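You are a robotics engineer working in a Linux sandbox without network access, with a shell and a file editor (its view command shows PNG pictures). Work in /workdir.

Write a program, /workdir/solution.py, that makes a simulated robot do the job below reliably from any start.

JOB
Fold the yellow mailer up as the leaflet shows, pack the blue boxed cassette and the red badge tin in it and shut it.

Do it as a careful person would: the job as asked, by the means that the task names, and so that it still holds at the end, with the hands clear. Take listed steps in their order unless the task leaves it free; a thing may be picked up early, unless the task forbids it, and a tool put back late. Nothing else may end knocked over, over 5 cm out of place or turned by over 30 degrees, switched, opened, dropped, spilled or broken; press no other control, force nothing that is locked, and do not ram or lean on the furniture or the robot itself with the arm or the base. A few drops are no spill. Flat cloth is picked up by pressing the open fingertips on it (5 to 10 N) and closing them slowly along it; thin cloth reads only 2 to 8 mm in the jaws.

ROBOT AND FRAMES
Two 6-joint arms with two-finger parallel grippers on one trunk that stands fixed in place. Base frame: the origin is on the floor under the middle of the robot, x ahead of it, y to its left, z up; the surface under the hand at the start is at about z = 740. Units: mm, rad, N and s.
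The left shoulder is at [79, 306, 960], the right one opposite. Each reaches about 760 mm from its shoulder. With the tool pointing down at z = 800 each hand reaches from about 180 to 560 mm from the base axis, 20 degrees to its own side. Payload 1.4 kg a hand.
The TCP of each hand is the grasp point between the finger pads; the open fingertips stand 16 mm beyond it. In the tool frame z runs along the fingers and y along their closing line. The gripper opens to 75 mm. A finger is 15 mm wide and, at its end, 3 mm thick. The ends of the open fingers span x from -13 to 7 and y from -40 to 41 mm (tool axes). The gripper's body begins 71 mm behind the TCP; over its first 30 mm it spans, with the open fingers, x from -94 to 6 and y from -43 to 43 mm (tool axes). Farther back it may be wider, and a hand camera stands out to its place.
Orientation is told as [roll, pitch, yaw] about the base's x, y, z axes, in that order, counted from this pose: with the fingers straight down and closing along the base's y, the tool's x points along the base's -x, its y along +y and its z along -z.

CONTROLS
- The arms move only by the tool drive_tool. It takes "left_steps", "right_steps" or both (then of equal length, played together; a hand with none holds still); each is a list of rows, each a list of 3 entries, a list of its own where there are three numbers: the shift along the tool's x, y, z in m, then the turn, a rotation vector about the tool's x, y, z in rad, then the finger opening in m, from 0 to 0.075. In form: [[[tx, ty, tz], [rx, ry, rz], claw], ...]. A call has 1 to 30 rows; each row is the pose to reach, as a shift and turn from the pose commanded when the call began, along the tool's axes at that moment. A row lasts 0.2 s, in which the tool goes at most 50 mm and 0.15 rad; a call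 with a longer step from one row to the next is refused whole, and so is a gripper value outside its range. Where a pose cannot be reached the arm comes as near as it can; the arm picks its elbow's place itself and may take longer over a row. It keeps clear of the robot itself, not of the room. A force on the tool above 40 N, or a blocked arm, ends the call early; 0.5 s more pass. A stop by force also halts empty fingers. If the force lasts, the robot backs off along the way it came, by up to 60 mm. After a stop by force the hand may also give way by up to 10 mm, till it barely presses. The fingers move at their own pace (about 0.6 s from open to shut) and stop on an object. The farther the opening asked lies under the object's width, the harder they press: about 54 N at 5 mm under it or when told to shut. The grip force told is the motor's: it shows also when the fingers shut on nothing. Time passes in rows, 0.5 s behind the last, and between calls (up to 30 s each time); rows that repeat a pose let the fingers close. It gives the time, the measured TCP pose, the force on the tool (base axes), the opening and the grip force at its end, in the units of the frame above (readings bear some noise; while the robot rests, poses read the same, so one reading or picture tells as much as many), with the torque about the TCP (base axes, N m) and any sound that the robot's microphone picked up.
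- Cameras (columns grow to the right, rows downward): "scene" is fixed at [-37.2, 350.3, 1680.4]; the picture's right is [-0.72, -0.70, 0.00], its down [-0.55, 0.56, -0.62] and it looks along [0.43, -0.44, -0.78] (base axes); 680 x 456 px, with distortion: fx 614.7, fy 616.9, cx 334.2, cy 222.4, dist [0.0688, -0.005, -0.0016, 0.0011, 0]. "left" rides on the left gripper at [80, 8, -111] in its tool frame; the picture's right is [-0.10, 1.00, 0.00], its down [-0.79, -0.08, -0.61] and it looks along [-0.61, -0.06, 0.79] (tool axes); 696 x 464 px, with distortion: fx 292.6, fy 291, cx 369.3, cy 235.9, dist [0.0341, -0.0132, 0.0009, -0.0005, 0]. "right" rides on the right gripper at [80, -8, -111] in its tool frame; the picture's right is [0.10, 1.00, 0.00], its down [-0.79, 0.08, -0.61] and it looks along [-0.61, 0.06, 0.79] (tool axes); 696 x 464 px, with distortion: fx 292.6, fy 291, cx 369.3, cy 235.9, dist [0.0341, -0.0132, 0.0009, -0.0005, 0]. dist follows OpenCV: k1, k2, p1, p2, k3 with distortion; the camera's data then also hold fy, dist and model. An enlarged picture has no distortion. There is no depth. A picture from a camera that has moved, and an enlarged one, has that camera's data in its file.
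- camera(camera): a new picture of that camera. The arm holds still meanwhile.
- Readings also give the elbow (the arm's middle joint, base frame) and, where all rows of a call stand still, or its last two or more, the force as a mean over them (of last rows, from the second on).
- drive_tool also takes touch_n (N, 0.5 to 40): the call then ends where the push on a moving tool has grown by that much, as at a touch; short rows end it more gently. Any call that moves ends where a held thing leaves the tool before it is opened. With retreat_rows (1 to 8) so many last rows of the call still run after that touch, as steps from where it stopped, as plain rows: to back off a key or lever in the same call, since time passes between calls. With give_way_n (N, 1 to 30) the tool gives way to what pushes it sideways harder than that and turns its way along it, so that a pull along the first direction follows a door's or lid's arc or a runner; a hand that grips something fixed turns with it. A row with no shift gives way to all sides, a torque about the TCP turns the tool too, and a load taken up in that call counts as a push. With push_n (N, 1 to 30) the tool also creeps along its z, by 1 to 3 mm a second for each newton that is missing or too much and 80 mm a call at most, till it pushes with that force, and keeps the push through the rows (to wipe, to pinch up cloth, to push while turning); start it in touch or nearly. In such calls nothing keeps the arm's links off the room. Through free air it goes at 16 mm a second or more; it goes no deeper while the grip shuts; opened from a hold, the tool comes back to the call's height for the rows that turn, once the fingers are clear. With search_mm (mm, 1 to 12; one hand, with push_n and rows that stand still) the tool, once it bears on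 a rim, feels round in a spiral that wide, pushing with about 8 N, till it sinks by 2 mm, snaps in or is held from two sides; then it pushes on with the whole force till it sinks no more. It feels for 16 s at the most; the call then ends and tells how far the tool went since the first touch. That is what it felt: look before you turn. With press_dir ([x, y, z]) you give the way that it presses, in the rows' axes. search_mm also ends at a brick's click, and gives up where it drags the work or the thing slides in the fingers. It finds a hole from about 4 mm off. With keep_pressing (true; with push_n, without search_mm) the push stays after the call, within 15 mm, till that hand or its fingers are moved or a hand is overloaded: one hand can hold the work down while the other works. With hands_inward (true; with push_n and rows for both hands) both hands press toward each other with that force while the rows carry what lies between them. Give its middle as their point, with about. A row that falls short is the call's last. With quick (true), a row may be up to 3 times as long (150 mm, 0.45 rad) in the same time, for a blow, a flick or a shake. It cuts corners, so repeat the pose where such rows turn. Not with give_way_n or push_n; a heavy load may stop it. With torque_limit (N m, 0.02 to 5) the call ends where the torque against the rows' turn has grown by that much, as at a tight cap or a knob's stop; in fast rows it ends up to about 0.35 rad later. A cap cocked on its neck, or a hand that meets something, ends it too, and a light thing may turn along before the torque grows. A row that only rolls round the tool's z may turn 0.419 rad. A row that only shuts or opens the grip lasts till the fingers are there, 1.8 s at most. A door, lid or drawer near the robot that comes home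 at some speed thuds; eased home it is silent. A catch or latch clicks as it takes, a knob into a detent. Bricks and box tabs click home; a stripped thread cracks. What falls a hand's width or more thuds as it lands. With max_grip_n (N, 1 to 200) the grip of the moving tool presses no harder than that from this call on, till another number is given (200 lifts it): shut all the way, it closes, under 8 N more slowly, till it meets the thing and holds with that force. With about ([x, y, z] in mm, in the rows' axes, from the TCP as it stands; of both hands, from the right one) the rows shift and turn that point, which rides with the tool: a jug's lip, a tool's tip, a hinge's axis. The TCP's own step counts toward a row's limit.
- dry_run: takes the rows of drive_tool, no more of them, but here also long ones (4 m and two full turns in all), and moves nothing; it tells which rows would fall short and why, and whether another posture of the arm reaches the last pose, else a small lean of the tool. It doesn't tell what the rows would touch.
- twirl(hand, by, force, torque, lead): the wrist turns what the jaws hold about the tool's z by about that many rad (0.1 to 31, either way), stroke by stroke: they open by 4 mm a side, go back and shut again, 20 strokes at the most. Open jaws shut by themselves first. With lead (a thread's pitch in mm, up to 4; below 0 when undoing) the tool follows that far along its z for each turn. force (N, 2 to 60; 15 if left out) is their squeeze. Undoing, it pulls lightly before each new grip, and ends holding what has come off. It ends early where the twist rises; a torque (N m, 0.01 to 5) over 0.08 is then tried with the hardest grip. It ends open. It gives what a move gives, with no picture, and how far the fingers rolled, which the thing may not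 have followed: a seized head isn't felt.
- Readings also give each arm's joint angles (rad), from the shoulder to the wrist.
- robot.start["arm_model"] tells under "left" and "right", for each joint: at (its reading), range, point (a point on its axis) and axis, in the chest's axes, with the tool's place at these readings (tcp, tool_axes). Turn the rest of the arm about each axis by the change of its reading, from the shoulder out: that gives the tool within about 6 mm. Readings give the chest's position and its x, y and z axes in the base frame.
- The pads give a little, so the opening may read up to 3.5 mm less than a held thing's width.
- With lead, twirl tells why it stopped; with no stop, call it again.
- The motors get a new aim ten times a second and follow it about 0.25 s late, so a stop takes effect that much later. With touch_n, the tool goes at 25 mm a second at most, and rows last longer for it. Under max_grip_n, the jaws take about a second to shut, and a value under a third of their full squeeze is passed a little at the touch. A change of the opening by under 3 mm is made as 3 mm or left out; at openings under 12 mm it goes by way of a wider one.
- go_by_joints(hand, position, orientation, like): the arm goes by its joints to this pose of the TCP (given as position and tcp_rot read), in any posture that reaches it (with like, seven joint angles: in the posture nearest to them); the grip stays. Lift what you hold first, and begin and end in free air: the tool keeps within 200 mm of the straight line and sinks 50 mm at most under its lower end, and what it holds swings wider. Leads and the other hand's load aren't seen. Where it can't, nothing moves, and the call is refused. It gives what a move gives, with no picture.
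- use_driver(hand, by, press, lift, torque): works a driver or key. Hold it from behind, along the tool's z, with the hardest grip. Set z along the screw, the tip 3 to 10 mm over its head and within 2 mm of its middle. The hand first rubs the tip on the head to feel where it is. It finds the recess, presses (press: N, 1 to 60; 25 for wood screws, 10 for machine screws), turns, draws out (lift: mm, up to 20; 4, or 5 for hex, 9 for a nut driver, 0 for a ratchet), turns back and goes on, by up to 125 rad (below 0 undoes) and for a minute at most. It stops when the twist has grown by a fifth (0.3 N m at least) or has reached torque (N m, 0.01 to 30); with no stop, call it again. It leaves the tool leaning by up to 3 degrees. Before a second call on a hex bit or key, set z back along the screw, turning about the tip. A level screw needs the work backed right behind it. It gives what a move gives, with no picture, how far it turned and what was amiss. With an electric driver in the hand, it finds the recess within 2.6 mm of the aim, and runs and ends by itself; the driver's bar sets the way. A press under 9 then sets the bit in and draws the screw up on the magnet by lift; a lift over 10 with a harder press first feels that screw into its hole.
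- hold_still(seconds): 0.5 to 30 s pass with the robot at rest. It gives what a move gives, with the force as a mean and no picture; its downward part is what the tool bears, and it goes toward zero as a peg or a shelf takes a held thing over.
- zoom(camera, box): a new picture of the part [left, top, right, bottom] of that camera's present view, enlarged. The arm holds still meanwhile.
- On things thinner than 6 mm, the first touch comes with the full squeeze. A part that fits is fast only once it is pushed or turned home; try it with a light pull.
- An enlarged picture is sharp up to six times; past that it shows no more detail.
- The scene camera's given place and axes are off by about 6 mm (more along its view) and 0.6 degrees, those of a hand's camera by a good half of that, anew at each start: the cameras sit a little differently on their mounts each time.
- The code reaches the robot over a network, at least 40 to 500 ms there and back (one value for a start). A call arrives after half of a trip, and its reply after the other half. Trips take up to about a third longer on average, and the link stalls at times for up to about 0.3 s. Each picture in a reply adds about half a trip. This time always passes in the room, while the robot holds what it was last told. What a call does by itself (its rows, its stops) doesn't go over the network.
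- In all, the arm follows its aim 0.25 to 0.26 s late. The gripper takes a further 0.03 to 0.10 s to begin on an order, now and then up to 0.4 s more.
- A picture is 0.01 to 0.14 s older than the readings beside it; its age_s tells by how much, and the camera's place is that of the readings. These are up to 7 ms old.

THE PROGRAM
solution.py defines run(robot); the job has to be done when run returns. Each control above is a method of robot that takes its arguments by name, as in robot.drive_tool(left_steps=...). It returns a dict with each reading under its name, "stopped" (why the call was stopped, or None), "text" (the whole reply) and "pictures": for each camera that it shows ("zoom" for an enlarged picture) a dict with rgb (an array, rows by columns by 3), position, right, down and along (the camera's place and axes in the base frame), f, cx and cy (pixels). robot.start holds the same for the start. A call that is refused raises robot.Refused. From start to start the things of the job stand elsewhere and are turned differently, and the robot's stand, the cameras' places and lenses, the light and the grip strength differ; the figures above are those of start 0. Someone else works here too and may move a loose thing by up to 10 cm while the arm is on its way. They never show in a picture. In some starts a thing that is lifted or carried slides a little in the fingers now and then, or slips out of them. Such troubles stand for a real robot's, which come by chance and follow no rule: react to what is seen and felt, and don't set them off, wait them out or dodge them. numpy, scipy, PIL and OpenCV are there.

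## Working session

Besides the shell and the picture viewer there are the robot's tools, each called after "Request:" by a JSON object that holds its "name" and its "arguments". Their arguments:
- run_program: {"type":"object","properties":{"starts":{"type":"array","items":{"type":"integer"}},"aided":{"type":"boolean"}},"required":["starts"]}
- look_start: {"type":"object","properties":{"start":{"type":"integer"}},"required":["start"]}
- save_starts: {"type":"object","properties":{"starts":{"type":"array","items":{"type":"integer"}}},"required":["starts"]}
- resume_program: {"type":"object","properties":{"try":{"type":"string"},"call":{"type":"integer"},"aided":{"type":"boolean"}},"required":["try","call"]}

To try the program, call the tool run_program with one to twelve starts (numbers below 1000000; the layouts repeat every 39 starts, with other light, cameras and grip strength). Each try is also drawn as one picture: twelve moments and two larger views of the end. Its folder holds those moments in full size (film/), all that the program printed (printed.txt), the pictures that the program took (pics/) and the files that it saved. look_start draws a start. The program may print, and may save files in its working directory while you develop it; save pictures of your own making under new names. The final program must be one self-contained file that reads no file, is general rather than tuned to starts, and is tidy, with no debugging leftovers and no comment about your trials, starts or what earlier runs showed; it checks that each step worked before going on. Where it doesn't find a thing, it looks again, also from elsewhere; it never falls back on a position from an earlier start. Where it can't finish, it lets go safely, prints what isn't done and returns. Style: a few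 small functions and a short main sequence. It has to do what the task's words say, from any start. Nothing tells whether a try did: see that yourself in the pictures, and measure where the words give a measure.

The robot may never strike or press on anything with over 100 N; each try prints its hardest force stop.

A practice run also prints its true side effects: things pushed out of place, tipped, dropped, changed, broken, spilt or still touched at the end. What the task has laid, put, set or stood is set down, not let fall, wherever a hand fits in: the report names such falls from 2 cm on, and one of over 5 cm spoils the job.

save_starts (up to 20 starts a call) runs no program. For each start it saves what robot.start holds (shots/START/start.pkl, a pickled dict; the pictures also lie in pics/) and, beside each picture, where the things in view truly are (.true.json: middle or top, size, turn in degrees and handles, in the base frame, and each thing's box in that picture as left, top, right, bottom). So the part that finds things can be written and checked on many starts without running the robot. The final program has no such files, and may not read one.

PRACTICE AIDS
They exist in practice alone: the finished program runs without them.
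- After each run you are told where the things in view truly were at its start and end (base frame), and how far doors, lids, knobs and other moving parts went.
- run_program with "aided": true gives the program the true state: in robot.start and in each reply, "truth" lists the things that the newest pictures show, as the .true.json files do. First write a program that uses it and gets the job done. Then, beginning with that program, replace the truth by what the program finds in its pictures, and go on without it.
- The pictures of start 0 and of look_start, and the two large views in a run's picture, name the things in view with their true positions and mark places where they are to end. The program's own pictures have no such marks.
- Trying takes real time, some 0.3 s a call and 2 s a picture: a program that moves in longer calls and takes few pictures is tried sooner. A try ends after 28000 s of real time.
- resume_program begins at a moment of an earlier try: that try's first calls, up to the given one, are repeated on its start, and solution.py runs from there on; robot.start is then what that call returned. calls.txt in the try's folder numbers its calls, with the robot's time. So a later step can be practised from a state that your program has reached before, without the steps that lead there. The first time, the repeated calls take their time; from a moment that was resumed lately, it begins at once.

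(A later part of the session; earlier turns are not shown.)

```bash
cd /workdir; cat dev/b_vision.py; cat dev/dbg.py
```

```text
# ---------------------------------------------------------------- pictures

class View:
    """A picture, its lens, and where the robot says that it was taken."""

    def __init__(self, camera, picture, joints, gaps):
        self.camera, self.joints, self.gaps = camera, joints, gaps
        self.told = frame(np.transpose([picture[k] for k in ('right', 'down', 'along')]), picture['position'])
        self.focal = np.array([picture['f'], picture.get('fy') or picture['f']])
        self.centre = np.array([picture['cx'], picture['cy']])
        self.dist = np.array(picture['dist'] if 'dist' in picture else np.zeros(5), float)
        self.rgb = cv2.GaussianBlur(picture['rgb'].astype(np.float32), (0, 0), 0.7)
        self.size = np.array(self.rgb.shape[1::-1])
        _, green, blue = np.moveaxis(self.rgb, 2, 0)
        self.glow = green - blue
        self.yellow = self.glow / (green + blue + 15)

    def project(self, pose, points):
        """Pixels of points; those behind or far beside the camera land outside the picture."""
        p = carry(inv(pose), points)
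        x, y = np.moveaxis(np.clip(p[..., :2] / np.maximum(p[..., 2:], 1e-3), -2, 2), -1, 0)
        k1, k2, p1, p2, k3 = self.dist
        r2 = np.minimum(x * x + y * y, 3)
        gain = 1 + r2 * (k1 + r2 * (k2 + r2 * k3))
        return self.centre + self.focal * np.stack([x * gain + 2 * p1 * x * y + p2 * (r2 + 2 * x * x),
                                                    y * gain + 2 * p2 * x * y + p1 * (r2 + 2 * y * y)], -1)

    def shows(self, pixels, margin=3):
        return ((pixels > margin) & (pixels < self.size - 1 - margin)).all(-1)


def sample(image, pixels):
    return map_coordinates(image, [pixels[..., 1], pixels[..., 0]], order=1, mode='nearest')


def hidden_by_card(frames, eye, points, owner):
    hidden = np.zeros(len(points), bool)
    for k, t in enumerate(frames.values()):
        start, ends = carry(inv(t), eye), carry(inv(t), points)
        with np.errstate(divide='ignore', invalid='ignore'):
            part = start[2] / (start[2] - ends[:, 2])
            hit = start + part[:, None] * (ends - start)
            ahead = (part > 0) & ((1 - part) * np.linalg.norm(ends - start, axis=1) > 2)
        hidden |= ahead & (panel_at(hit) == k) & (owner != k)
    return hidden


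def visible_edges(frames, eye):
    """Samples on the edges that bound the card as seen from eye: flat points, normals, panels."""
    side = np.array([np.sign(carry(inv(t), eye)[2]) for t in frames.values()])
    crease = EDGE_BEYOND >= 0
    keep = ~crease | (side[EDGE_OWNER] != side[EDGE_BEYOND])
    points = EDGE_POINTS + HALF_CARD * (side[EDGE_OWNER, None] * Z + 0.7 * crease[:, None] * EDGE_NORMALS)
    stack = np.array(list(frames.values()))[EDGE_OWNER]
    world = place(stack, points)
    facing = abs(np.sum(stack[:, :3, 2] * (world - eye), 1)) / np.linalg.norm(world - eye, axis=1)
    keep &= (facing > 0.12) & ~hidden_by_card(frames, eye, place(stack, points - 2 * EDGE_NORMALS), EDGE_OWNER)
    keep &= ~hidden_by_card(frames, eye, world, EDGE_OWNER)
    return points[keep], EDGE_NORMALS[keep], EDGE_OWNER[keep]


def place(stack, points):
    return np.einsum('nij,nj->ni', stack[:, :3, :3], points) + stack[:, :3, 3]


def edge_strength(view, pixels, normals, steps):
    """How much the card seems to end at each of so many steps along the normals (0 to about 1)."""
    line = pixels[:, None] + normals[:, None] * np.arange(steps[0] - 2, steps[-1] + 2.1, 0.5)[:, None]
    yellow, glow = sample(view.yellow, line), sample(view.glow, line)
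    drop = (glow[:, 3:-5] - glow[:, 5:-3]) / (glow[:, :-8].clip(0) + 10) + yellow[:, 3:-5] - yellow[:, 5:-3]
    return drop * np.clip((yellow[:, :-8] - 0.3) / 0.15, 0, 1)


def find_edges(view, pixels, normals, reach):
    """Offsets along the normals to the card's edges within reach, and which of them were found."""
    steps = np.arange(-np.ceil(reach.max()), np.ceil(reach.max()) + 0.1, 0.5)
    strength = edge_strength(view, pixels, normals, steps)
    best = np.argmax(np.minimum(strength, 0.35 + 0.2 * strength) * np.clip(1 - 0.5 * (steps / reach[:, None]) ** 2, 0, 1), 1)
    best = np.clip(best, 1, len(steps) - 2)
    a, b, c = (strength[np.arange(len(best)), best + i] for i in (-1, 0, 1))
    offsets = steps[best] + 0.5 * np.clip(0.5 * (a - c) / np.minimum(a - 2 * b + c, -1e-6), -1, 1)
    return offsets, (b > 0.1) & (abs(offsets) < reach)


# ---------------------------------------------------------------- what is known of the scene

class World:
    """Mean and covariance of the mailer's pose and folds, the joints' errors and the cameras' errors."""

    BOX, FOLDS, SCENE = slice(0, 3), slice(3, 19), slice(43, 49)
    OFFSETS = {'left': slice(19, 25), 'right': slice(31, 37)}
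    MOUNTS = {'left': slice(25, 31), 'right': slice(37, 43), 'scene': SCENE}
    JITTER = np.array([1.0, 1.0, 1.0, 0.3, 0.3, 0.3])

    def __init__(self, start):
        self.chains = {h: Chain(start['arm_model'][h], np.array(start['chest position'])) for h in self.OFFSETS}
        self.lens = {h: inv(read_pose(start, h)) @ View(h, start['pictures'][h], None, None).told for h in self.chains}
        arm = [0.8, 0.6, 0.6, 1.8, 1.8, 1.8, 3, 3, 3.5, 0.35, 0.35, 0.35]
        self.x = np.zeros(49)
        self.cov = np.diag(np.r_[15, 15, 4, [0.2] * 16, arm, arm, 5, 5, 8, 0.6, 0.6, 0.6] ** 2)

    def box(self, x=None):
        x = self.x if x is None else x
        return shift(x[0], x[1], TABLE + HALF_CARD) @ turn(Z, x[2])

    def panels(self, x=None):
        return folded(self.box(x), (self.x if x is None else x)[self.FOLDS])

    def angle(self, name):
        return self.x[2 + NAMES.index(name)]

    def doubt(self, index, spread, value=None):
        """Something may have changed by about spread, or is now near value."""
        self.cov[index, index] += np.square(spread)
        if value is not None:
            self.x[index] = value

    def expect(self, name, angle, spread):
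        self.doubt(2 + NAMES.index(name), spread, angle)

    def tool(self, hand, joints, x=None):
        """Where a tool truly is at these readings."""
        return self.chains[hand].pose(joints + (self.x if x is None else x)[self.OFFSETS[hand]])

    def camera(self, view, x=None):
        x = self.x if x is None else x
        mount = twist(x[self.MOUNTS[view.camera]])
        if view.camera == 'scene':
            return view.told @ mount
        return self.tool(view.camera, view.joints[view.camera], x) @ self.lens[view.camera] @ mount

    def hand_mask(self, view):
        """Where in the picture the hands and forearms are."""
        mask = np.zeros(view.size[::-1], np.uint8)
        pose = self.camera(view)
        for hand, chain in self.chains.items():
            tool = self.tool(hand, view.joints[hand])
            pieces = [carry(tool, p) for p in hand_hulls(view.gaps[hand])[:4 if hand == view.camera else 6]]
            if hand != view.camera:
                joints = [carry(t, p) for t, p in zip(chain.links(view.joints[hand]), chain.points)]
                ball = 45 * np.r_[np.eye(3), -np.eye(3)]
                pieces += [np.r_[a + ball, b + ball] for a, b in zip(joints[1:4], joints[2:5])]
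            for piece in pieces:
                piece = np.concatenate([piece + part * (piece[:, None] - piece) for part in (0.25, 0.5)]).reshape(-1, 3)
                piece = piece[carry(inv(pose), piece)[:, 2] > 15]
                if len(piece):
                    cv2.fillConvexPoly(mask, cv2.convexHull(view.project(pose, piece).astype(np.int32)), 1)
        return cv2.dilate(mask, np.ones((9, 9), np.uint8))

    def edges(self, view, mask, x, pose):
        """Visible edge samples: flat points, their panels, their pixels and their normals there."""
        frames = self.panels(x)
        points, normals, owner = visible_edges(frames, pose[:3, 3])
        stack = np.array(list(frames.values()))[owner]
        pixels, out, along = (view.project(pose, place(stack, points + d))
                              for d in (0, normals / 2, np.cross(Z, normals) / 2))
        across = (along - pixels) @ [[0, 1], [-1, 0]]
        across *= (np.sign(np.sum(across * (out - pixels), 1)) / (np.linalg.norm(across, axis=1) + 1e-9))[:, None]
        keep = view.shows(pixels) & (sample(mask, pixels) == 0)
        return points[keep], owner[keep], pixels[keep], across[keep]

    def slopes(self, view, x, pose, points, owner):
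        """How the pixels of these samples move with the state and with the picture's own jitter."""
        frames = self.panels(x)
        world = place(np.array(list(frames.values()))[owner], points)
        pixels = view.project(pose, world)
        jac = np.zeros((len(points), 2, len(x) + 6))
        for i in range(19):
            nudged = np.array(list(self.panels(x + 0.1 * (np.arange(len(x)) == i)).values()))
            jac[..., i] = (view.project(pose, place(nudged[owner], points)) - pixels) / 0.1
        for i in range(6):
            jac[..., len(x) + i] = (view.project(pose @ twist(0.1 * np.eye(6)[i]), world) - pixels) / 0.1
        before = inv(self.camera(view, x))
        for i in np.r_[self.MOUNTS[view.camera], self.OFFSETS.get(view.camera, slice(0))]:
            move = before @ self.camera(view, x + 0.1 * (np.arange(len(x)) == i))
            jac[..., i] = jac[..., len(x):] @ np.r_[move[:3, 3], rotvec(move)] / 0.1
        return jac

    def fit(self, views):
        """Corrects the state by the card's edges in these pictures. Gives the share of edges found, by panel."""
        n = len(self.x)
        prior = np.r_[self.x, np.zeros(6 * len(views))]
        cov = np.diag(np.r_[np.zeros(n), np.tile(self.JITTER, len(views)) ** 2])
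        cov[:n, :n] = self.cov
        state, stiffness, masks = prior.copy(), np.linalg.inv(cov), [self.hand_mask(v) for v in views]
        for narrowing in (1, 1, 0.7, 0.5, 0.3, 0.2, 0.1, 0.05, 0, 0):
            rows, offsets, reaches, noises, owners, hits = [], [], [], [], [], []
            for k, view in enumerate(views):
                own = slice(n + 6 * k, n + 6 * k + 6)
                pose = self.camera(view, state[:n]) @ twist(state[own])
                points, owner, pixels, across = self.edges(view, masks[k], state[:n], pose)
                if not len(points):
                    continue
                slope = np.einsum('ni,nij->nj', across, self.slopes(view, state[:n], pose, points, owner))
                jac = np.zeros((len(points), len(state)))
                jac[:, :n], jac[:, own] = slope[:, :n], slope[:, n:]
                scale = np.linalg.norm(slope[:, n:n + 2], axis=1)
                reach = np.clip(3 * narrowing * np.sqrt(np.sum(jac @ cov * jac, 1)), 2 + scale, 50)
                offset, hit = find_edges(view, pixels, across, reach)
                for part, values in zip((rows, offsets, reaches, noises, owners, hits),
                                        (jac, offset, reach, 1 + scale, owner, hit)):
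                    part.append(values)
            if not rows:
                return {}
            jac, offset, reach, noise, owner, hit = map(np.concatenate, (rows, offsets, reaches, noises, owners, hits))
            step = np.zeros(len(state))
            for tolerance in (1, 0.5, 0.3, 0.3, 0.3):
                weight = hit / (1 + ((offset - jac @ step) / (tolerance * reach)) ** 2) ** 2
                weight /= noise ** 2 + (0.5 * reach * (narrowing > 0)) ** 2
                information = stiffness + jac.T * weight @ jac
                step = np.linalg.solve(information, jac.T * weight @ offset - stiffness @ (state - prior))
            state += step
        self.x, self.cov = state[:n], np.linalg.inv(information)[:n, :n]
        good = hit & (abs(offset - jac @ step) < 0.7 * noise)
        return {NAMES[k]: (good[owner == k].sum(), (owner == k).sum()) for k in np.unique(owner)}

    def locate(self, views):
        """Fits the pictures; where that fails, seeks the mailer farther off. Gives the edges found, by panel."""
        before = self.x.copy(), self.cov.copy()
        for reach, turned in ((0, 0), (120, 40)):
            if reach:
                self.search(views, reach, turned)
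            found = self.fit(views)
            good, total = np.sum([(0, 0), *found.values()], 0)
            if good > max(0.5 * total, 30):
                return found
            self.x, self.cov = before[0].copy(), before[1].copy()
        return {}

    def search(self, views, reach, turned):
        """Seeks the mailer's place within reach (mm, degrees) by where the pictures are yellow."""
        frames = folded(shift(z=TABLE + HALF_CARD), self.x[self.FOLDS])
        points = place(np.array(list(frames.values()))[panel_at(CARD_POINTS)], CARD_POINTS)
        maps = []
        for view in views:
            pose = self.camera(view)
            votes = np.where(view.yellow > 0.3, 1.0, -1.0) * (self.hand_mask(view) == 0)
            votes[[0, -1]] = votes[:, [0, -1]] = 0
            maps.append((view, pose, cv2.blur(votes, (5, 5))))
        best = self.x[:3]
        for spans, steps in (((reach, reach, turned), (20, 20, 10)), ((20, 20, 10), (5, 5, 2.5))):
            xs, ys, yaws = (b + np.arange(-(a // s), a // s + 1) * s for b, a, s in zip(best, spans, steps))
            places = np.array([(x, y, 0) for x in xs for y in ys])
            scores = np.array([sum(sample(votes, view.project(pose, places[:, None] + carry(turn(Z, yaw), points))).sum(1)
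                                   for view, pose, votes in maps) for yaw in yaws])
            i, k = np.unravel_index(scores.argmax(), scores.shape)
            best = np.r_[places[k, :2], yaws[i]]
        self.cov[:3], self.cov[:, :3] = 0, 0
        self.doubt(np.arange(3), (10, 10, 3), best)

    def fit_fingertips(self, view):
        """Corrects a hand camera's mount by where it sees the open fingertips. Tells whether it saw both."""
        tips = np.array([(6.5, s * (view.gaps[view.camera] / 2 + 1.5), 15.3) for s in (-1, 1)])
        mount = self.MOUNTS[view.camera]

        def pixels(x):
            return view.project(self.lens[view.camera] @ twist(x[mount]), tips).ravel()
        seen = [fingertip(view, guess) for guess in pixels(self.x).reshape(2, 2)]
        if any(p is None for p in seen):
            return False
        return self.correct(pixels, np.ravel(seen), 0.7)

    def touched(self, hand, joints, gap, height):
        """Corrects an arm's errors by the height at which its fingertips bear on something."""
        ends = np.concatenate([finger[:4] for finger in hand_hulls(gap)[:2]])
        self.correct(lambda x: carry(self.tool(hand, joints, x), ends)[:, 2].min(keepdims=True), height, 0.8)

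    def correct(self, predict, seen, noise):
        """Takes in a measurement unless it is implausible."""
        now = predict(self.x)
        jac = np.transpose([(predict(self.x + 0.1 * e) - now) / 0.1 for e in np.eye(len(self.x))])
        error, spread = seen - now, jac @ self.cov @ jac.T + noise ** 2 * np.eye(len(now))
        if error @ np.linalg.solve(spread, error) > 25:
            return False
        gain = self.cov @ jac.T @ np.linalg.inv(spread)
        self.x, self.cov = self.x + gain @ error, self.cov - gain @ jac @ self.cov
        return True


def fingertip(view, guess):
    """The apex of the dark finger that points up the picture near guess, or None."""
    u, v = np.round(guess).astype(int) - 30
    patch = cv2.resize(view.rgb[v:v + 70, u:u + 60, 0], None, fx=4, fy=4, interpolation=cv2.INTER_CUBIC)
    ground, finger = np.median(patch[:60]), np.percentile(patch[-30:], 8)
    _, labels = cv2.connectedComponents((patch < (ground + finger) / 2).astype(np.uint8))
    blob = labels == np.bincount(labels[-1][labels[-1] > 0], minlength=2).argmax()
    rows, columns = np.nonzero(blob)
    if finger > 0.6 * ground or not len(rows) or not 0 < rows.min() < 230 or not 40 < blob[rows.min() + 40].sum() < 88:
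        return None
    return u + columns[rows < rows.min() + 10].mean() / 4 - 0.375, v + rows.min() / 4 - 0.5


def overlay(world, view, scale=1):
    im = np.clip(view.rgb, 0, 255)
    im = (255 * (im / 255) ** 0.8).astype(np.uint8)
    if scale != 1: im = cv2.resize(im, None, fx=scale, fy=scale, interpolation=cv2.INTER_CUBIC)
    mask = world.hand_mask(view)
    _, _, pixels, across = world.edges(view, mask, world.x, world.camera(view))
    if len(pixels):
        off, hit = find_edges(view, pixels, across, np.full(len(pixels), 3.0))
        for p, o, h in zip(pixels, off, hit):
            cv2.circle(im, tuple(np.round((p + .5) * scale - .5).astype(int)), 1, (0, 0, 255) if h and abs(o) < 1.8 else (255, 0, 0), -1)
    cs, _ = cv2.findContours(mask, cv2.RETR_LIST, cv2.CHAIN_APPROX_SIMPLE)
    cv2.drawContours(im, [(c * scale).astype(np.int32) for c in cs], -1, (0, 160, 0), 1)
    return im[..., ::-1]


import pickle, copy
np.set_printoptions(suppress=True, precision=1, linewidth=220)
TRUTH = {}


def short(n):
    return n if isinstance(n, str) else n[0] + ('R' if n[1] > 0 else 'L')


class Spy:
    """Wraps the robot in development: numbers calls, keeps the truth."""
    def __init__(self, robot):
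        self._r = robot; self.start = robot.start; self.n = 0; self.Refused = robot.Refused; self.keep(robot.start)
    def keep(self, r):
        if r.get('pictures') or self.n == 0:
            self.fresh = {t['name'].replace('yellow mailer ', ''): t for t in r.get('truth', [])}
            TRUTH.update(self.fresh)
    def __getattr__(self, name):
        def call(**kw):
            if RIG: record(RIG[0], self.n)
            self.n += 1
            r = getattr(self._r, name)(**kw)
            self.keep(r)
            odd = [l for l in r['text'].split('\n') if not l.startswith(('t:', 'left_', 'right_', 'chest', 'left joints', 'right joints', 'taken', 'stop')) and 'f, cx and cy' not in l]
            if odd or r['stopped']: print(f'   [{self.n}] {name}:', r['stopped'], '|', ' / '.join(odd)[:300])
            return r
        return call


def state(rig, tag=''):
    W = rig.world; s = f'[{rig.robot.n}] {tag}'
    for h in HANDS:
        B = inv(W.box())
        s += f' | {h[0]} tip {carry(B @ rig.pose(h), (1.5, 0, TIP))} aim {carry(B @ rig.aim(h), (1.5, 0, TIP))} dr {apart(rig.pose(h), rig.aim(h))[1]:.1f} F {B[:3,:3] @ rig.reply[h + "_ft_force"]} g {rig.gaps[h]}'
    print(s)


def truth(rig, tag=''):
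    f = rig.robot.fresh
    print(f'[{rig.robot.n}] {tag} TRUTH', {k: t['now'] for k, t in f.items() if 'now' in t and abs(t['now']) > 0.5}, [(t['centre'], t['yaw'], t['tilt']) for k, t in f.items() if k == 'yellow mailer'])


def snap(rig, tag, cams=('scene',)):
    vs = [rig.view(c) for c in cams]
    truth(rig, tag)
    return vs


def save_state(rig, name):
    pickle.dump(({k: v for k, v in rig.world.__dict__.items() if k != 'chains'}, rig.command, rig.opening, rig.robot.n), open(name, 'wb'))


import builtins
_LOG = open('log.txt', 'a') if __name__ != '__main__' else None
def print(*a, **k):
    builtins.print(*a, **k, file=_LOG, flush=True)

_view_init, _fit = View.__init__, World.fit
def _vi(self, camera, picture, joints, gaps):
    _view_init(self, camera, picture, joints, gaps); self.args = (camera, picture, joints, gaps)
View.__init__ = _vi
FITS = [0]
def _f(self, views, *a, **k):
    before = copy.deepcopy(self)
    out = _fit(self, views, *a, **k)
    if _LOG:
        FITS[0] += 1
        pickle.dump((before.__dict__ | {'chains': None}, [v.args for v in views], self.x, dict(TRUTH)), open(f'fit{FITS[0]:03d}.pkl', 'wb'))
        ims = [cv2.copyMakeBorder(i := overlay(self, v), 0, max(0, 464 - i.shape[0]), 0, 0, 0)[:464] for v in views]
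        cv2.imwrite(f'fit{FITS[0]:03d}.jpg', np.hstack(ims))
    return out
World.fit = _f


_play = Rig.play
MOVES = []
def _p(self, tracks, **o):
    out = _play(self, tracks, **o)
    if _LOG:
        with open('moves.pkl', 'ab') as f:
            pickle.dump(dict(n=self.robot.n, out=out, opts=o, command=dict(self.command), joints=dict(self.joints), raw={k: v for k, v in self.reply.items() if k not in ('pictures', 'truth')}, moved=list(tracks)), f)
    return out
Rig.play = _p


RIG = []
def record(rig, n):
    with open('states.pkl', 'ab') as f:
        pickle.dump((n, {k: v for k, v in rig.world.__dict__.items() if k != 'chains'}, {k: v for k, v in rig.__dict__.items() if k not in ('robot', 'world', 'reply')}), f)


def begin(robot):
    spy = Spy(robot)
    pickle.dump(robot.start, open('start.pkl', 'wb'))
    rig = Rig(spy); RIG.append(rig)
    return rig


def restore(robot, run, call):
    import shutil
    start = pickle.load(open(f'/workdir/runs/{run}/start.pkl', 'rb'))
    pickle.dump(start, open('start.pkl', 'wb'))
    spy = Spy(robot); now = spy.start; spy.start = start; spy.n = call
    rig = Rig(spy)
    with open(f'/workdir/runs/{run}/states.pkl', 'rb') as f:
        while True:
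            n, w, r = pickle.load(f)
            if n == call: break
    rig.world.__dict__.update(w); rig.__dict__.update(r); rig.reply = now
    RIG.append(rig)
    return rig


TNAME = {'front': 'front wall', 'back': 'back wall', 'lid': 'lid', 'tuck': 'tuck flap'}
for _s, _w in ((1, 'right'), (-1, 'left')):
    TNAME.update({('front ear', _s): _w + ' front ear', ('back ear', _s): _w + ' back ear', ('wing', _s): _w + ' lid wing',
                  ('outer', _s): _w + ' outer wall', ('top', _s): _w + ' wall top', ('inner', _s): _w + ' inner wall'})
OVERRIDE = [True]
_look = Rig.look
def _l(self, *cams, **kw):
    seen = {}
    views = []
    for c in cams:
        views.append(self.view(c)); seen.update(self.robot.fresh)
    W = self.world
    out = W.locate(views, **kw)
    s = f'[{self.robot.n}] fit{FITS[0]} {"".join(c[0] for c in cams)} found {np.sum(list(out.values()), 0) if out else 0} box {W.x[:3]}'
    m = seen.get('yellow mailer')
    if m:
        e = W.x[:3] - (*m['centre'][:2], m['yaw']); e[2] = (e[2] + 180) % 360 - 180
        s += f' err {e} tilt {m["tilt"]}'
        if OVERRIDE[0] and (abs(e) > (14, 14, 5)).any():
            W.x[:3] -= e; s += ' OVERRIDE'
    for n in NAMES[1:]:
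        t = seen.get(TNAME[n])
        if t and (abs(t['now']) > 1.5 or abs(W.angle(n)) > 1.5):
            s += f' {short(n)} {W.angle(n):.0f}/{t["now"]:.0f}'
            if OVERRIDE[0] and abs(W.angle(n) - t['now']) > 4:
                W.expect(n, t['now'], 1); s += '!'
    print(s)
    return out
Rig.look = _l


def watch(rig, tag, hand, cam=None):
    B = inv(rig.spot()); g = rig.gaps[hand] / 2
    rig.robot.camera(camera=cam or hand)
    f = rig.robot.fresh
    print(f'[{rig.robot.n}]', tag, hand[0], 'tips', carry(B @ rig.pose(hand), [(1.5, -g, TIP), (1.5, g, TIP)]).ravel().round(), 'aim-pose', (carry(B @ rig.aim(hand), (0, 0, TIP)) - carry(B @ rig.pose(hand), (0, 0, TIP))).round(),
          'F', np.round(rig.reply[hand + '_ft_force']), 'gap', rig.gaps[hand], ' '.join(f'{short(n)}={f[TNAME[n]]["now"]:.0f}' for n in NAMES[1:] if TNAME[n] in f and abs(f[TNAME[n]]['now']) > 1.5),
          [(t['centre'], t['yaw'], t['tilt']) for k, t in f.items() if k == 'yellow mailer'])
```

Request:
{"name": "run_program", "arguments": {"starts": [13], "aided": true}}

```text
start 13: the program ran to its end; ended at 332 s after 210 calls; force stops 0; side effects: tape mailer back is still touched; picture: runs/026_start13/film.png
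truly, at the start (base frame, mm): yellow mailer middle [407.0, 22.0, 741.0], turned -157.0 degrees; blue boxed cassette middle [438.0, 248.0, 783.0], turned -88.0 degrees; yellow mailer inside top [409.0, 19.0, 743.0], turned -157.0 degrees; red badge tin middle [407.0, -373.0, 749.0], turned -175.0 degrees; yellow mailer right back ear middle [344.0, -95.0, 741.0], turned to 0.0 degrees (shut 90.0, open 0.0); yellow mailer right lid wing middle [386.0, -169.0, 741.0], turned to 0.0 degrees (shut 90.0, open 0.0); yellow mailer right wall top middle [271.0, -35.0, 741.0], turned to 0.0 degrees (shut 90.0, open 0.0); yellow mailer right inner wall middle [240.0, -48.0, 741.0], turned to 0.0 degrees (shut 90.0, open 0.0); yellow mailer right outer wall middle [302.0, -22.0, 741.0], turned to -0.0 degrees (shut 90.0, open 0.0); yellow mailer back wall middle [440.0, -56.0, 741.0], turned to -0.0 degrees (shut 90.0, open 0.0); yellow mailer lid middle [473.0, -132.0, 741.0], turned to -0.0 degrees (shut 90.0, open 0.0); order slip middle [520.0, 730.0, 880.0], its own corners [[415.0, 804.0, 880.0], [415.0, 656.0, 880.0], [625.0, 656.0, 880.0], [625.0, 804.0, 880.0]], 99% lying open; yellow mailer right front ear middle [279.0, 58.0, 741.0], turned to -0.0 degrees (shut 90.0, open 0.0); yellow mailer tuck flap middle [504.0, -205.0, 741.0], turned to -0.0 degrees (shut 90.0, open 0.0); yellow mailer front wall middle [374.0, 100.0, 741.0], turned to 0.0 degrees (shut 90.0, open 0.0); cassette stand middle [438.0, 248.0, 750.0], turned -88.0 degrees
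truly, at the end (base frame, mm): yellow mailer middle [373.0, -90.0, 742.0], turned -175.0 degrees; blue boxed cassette middle [438.0, 249.0, 783.0], turned -89.0 degrees; yellow mailer inside top [373.0, -94.0, 743.0], turned -175.0 degrees; red badge tin middle [407.0, -436.0, 749.0], turned -175.0 degrees; yellow mailer back wall middle [380.0, -174.0, 741.0], turned to 0.0 degrees (shut 90.0, open 0.0); yellow mailer left back ear middle [483.0, -163.0, 742.0], turned to 0.2 degrees (shut 90.0, open 0.0); yellow mailer lid middle [387.0, -256.0, 742.0], turned to 0.7 degrees (shut 90.0, open 0.0); yellow mailer left outer wall middle [486.0, -79.0, 742.0], turned to 0.0 degrees (shut 90.0, open 0.0); yellow mailer left lid wing middle [481.0, -248.0, 742.0], turned to 0.1 degrees (shut 90.0, open 0.0); yellow mailer right back ear middle [277.0, -182.0, 742.0], turned to 0.7 degrees (shut 90.0, open 0.0); yellow mailer left wall top middle [520.0, -76.0, 742.0], turned to -0.3 degrees (shut 90.0, open 0.0); yellow mailer right outer wall middle [259.0, -100.0, 742.0], turned to 0.0 degrees (shut 90.0, open 0.0); yellow mailer right lid wing middle [293.0, -265.0, 743.0], turned to 1.1 degrees (shut 90.0, open 0.0); yellow mailer front wall middle [365.0, -6.0, 742.0], turned to -0.0 degrees (shut 90.0, open 0.0); yellow mailer left inner wall middle [551.0, -74.0, 753.0], turned to 23.3 degrees (shut 90.0, open 0.0); yellow mailer left front ear middle [468.0, 2.0, 742.0], turned to 0.0 degrees (shut 90.0, open 0.0)
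truly, parts that move: yellow mailer right back ear turns from 90 (shut) to 0 (open) degrees: 0 at the start, 0 to 0.7 on the way, 0.7 at the end; yellow mailer right lid wing turns from 90 (shut) to 0 (open) degrees: 0 at the start, 0 to 1.4 on the way, 1.1 at the end; yellow mailer right wall top turns from 90 (shut) to 0 (open) degrees: 0 at the start, -0.6 to 5.4 on the way, -0.5 at the end; yellow mailer right inner wall turns from 90 (shut) to 0 (open) degrees: 0 at the start, 0 to 55.3 on the way, 23.3 at the end; yellow mailer right outer wall turns from 90 (shut) to 0 (open) degrees: -0 at the start, -0.4 to 0.1 on the way, 0 at the end; yellow mailer back wall turns from 90 (shut) to 0 (open) degrees: -0 at the start, -0 to -0 on the way, 0 at the end; yellow mailer lid turns from 90 (shut) to 0 (open) degrees: -0 at the start, -0 to 0.7 on the way, 0.7 at the end; yellow mailer right front ear turns from 90 (shut) to 0 (open) degrees: -0 at the start, -0 to -0 on the way, 0 at the end
```

```bash
cd /workdir; cat runs/026_start13/log.txt; cat runs/026_start13/printed.txt | tail
```

```text
[False, True] [530 590] [ 403.8   23.8 -154.4]
[True, False] [469 604] [ 405.1   25.4 -155.8]
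[False, True] [280 308] [ 405.5   26.6 -155.8]
[-1.6 -0.2 -0.   1.6 -2.1 -1.4  2.6  0.9  4.3  0.2  0.2  0. ] [-0.9  0.   0.1 -0.6 -2.4  2.4 -0.8 -1.9  1.1 -0.1  0.1 -0.2]
[27] fit4 r found [232 254] box [ 373.3  -64.8 -155.6] err [2.3 6.2 0.4] tilt 0
[31] fit5 r found [205 213] box [ 365.   -90.6 -155.2] err [-0.   5.4  0.8] tilt 0
lag [ -4.6 -26.2   2.6] [ 403.4 -345.4  740. ] 192.54879422109934 65.19475462197441
[41] fit7 r found [324 335] box [ 347.9 -111.6 -125.5] err [0.9 4.4 0.5] tilt 0
lag [ -6.4 -20.    2.3] [ 507.4 -314.1  740. ] 197.6025142902764 33.569447126295614
[51] fit8 r found [307 316] box [ 343.6 -118.6 -117.7] err [1.6 4.4 0.3] tilt 0
lag [ -6.4 -19.2   2. ] [ 529.2 -297.4  740. ] 199.11993784364608 26.169696161214414
[62] fit9 r found [304 313] box [ 341.6 -123.6 -112.6] err [1.6 4.4 0.4] tilt 0
lag [ -4.4 -19.9   2.7] [ 542.5 -285.   740. ] 200.45667040436274 21.298654937529232
[73] fit10 r found [311 320] box [ 336.8 -130.4 -105.4] err [1.8 4.6 0.6] tilt 0
lag [ -3.5 -16.8   4.9] [ 556.3 -265.4  740. ] 201.763707102018 14.52043912233106
[83] fit11 r found [285 319] box [ 326.5 -145.5  -87.7] err [1.5 4.5 0.3] tilt 0
[88] fit12 r found [308 337] box [ 330.5 -135.4  -87. ] err [-1.5  6.6  1. ] tilt 0
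[93] fit13 r found [190 212] box [ 327.5 -135.   -86.9] err [-3.5  6.   1.1] tilt 0
[101] pinched r tips [   2. -190.   48.   -3. -158.    5.] aim-pose [ 1. 10.  8.] F [-0.  0. 13.] gap 54.3 innerR=55 [([324.0, -148.0, 742.0], -85.0, 0)]
[105] fit14 r found [163 169] box [ 323.5 -141.2  -84.4] err [-0.5  5.8  0.6] tilt 0 innerR 23/24
[107] fit15 r found [139 163] box [ 326.8 -138.1  -84.7] err [2.8 8.9 0.3] tilt 0
[116] pinched r tips [ -1. 153.   7.  -0. 185.  50.] aim-pose [ 0. -5.  5.] F [ 0. -4. 14.] gap 53.5 innerL=55 [([324.0, -147.0, 742.0], -85.0, 0)]
[120] fit16 r found [106 131] box [ 326.5 -136.7  -85. ] err [ 2.5 11.3  0. ] tilt 0 innerL 25/24
lag [21.7 -6.1  6. ] [ 450.9 -228.7  740. ] 126.36739119714628 -63.33274900834921
[135] fit17 r found [229 238] box [ 317.3  -90.6 -134. ] err [ 4.3  6.4 -0. ] tilt 0
[140] fit18 r found [209 222] box [ 340.1 -101.1 -133. ] err [0.1 7.9 0. ] tilt 0 innerL 25/24
lag [-14.3   6.8   7.6] [ 570.2 -217.1  740. ] 182.8808668971936 -47.04663336157025
[151] fit19 r found [127 162] box [374.8 -87.7 190.6] err [8.8 2.3 0.6] tilt 0 innerL 25/23
lag [-11.    0.2   7.6] [ 491.1 -317.7  740. ] 183.22739882366244 -10.591498252371313
[161] fit20 r found [179 201] box [376.7 -84.3 187.3] err [6.7 5.7 0.3] tilt 0 innerL 25/23
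lag [-8.1  0.3  7.4] [ 479.6 -320.7  740. ] 179.7112882213728 -7.289424963516438
[172] fit21 r found [169 192] box [378.4 -84.1 186.1] err [6.4 5.9 0.1] tilt 0 innerL 25/23
lag [-6.3  0.4  7.5] [ 476.5 -322.5  740. ] 179.42403648160342 -6.1390618196052795
[182] fit22 r found [157 188] box [378.5 -83.9 185.5] err [6.5 6.1 0.5] tilt 0 innerL 25/23
lag [-6.7  1.3  7.4] [ 474.1 -323.3  740. ] 178.96276915428936 -5.547423810080611
[191] fit23 r found [155 193] box [379.4 -84.3 185.6] err [7.4 5.7 0.6] tilt 0 innerL 25/23
lag [-8.1 -0.7  7.6] [ 475.  -323.6  740. ] 179.619447576463 -5.566857229156164
[200] fit24 r found [163 194] box [379.3 -83.8 185.4] err [7.3 6.2 0.4] tilt 0 innerL 24/23
lag [-6.1  2.   7.2] [ 474.2 -323.4  740. ] 179.33241568325747 -5.405002024610829
[209] fit25 r found [165 192] box [379.3 -84.  185.2] err [7.3 6.  0.2] tilt 0 innerL 24/23
FAILED the blank does not follow the fingers
```

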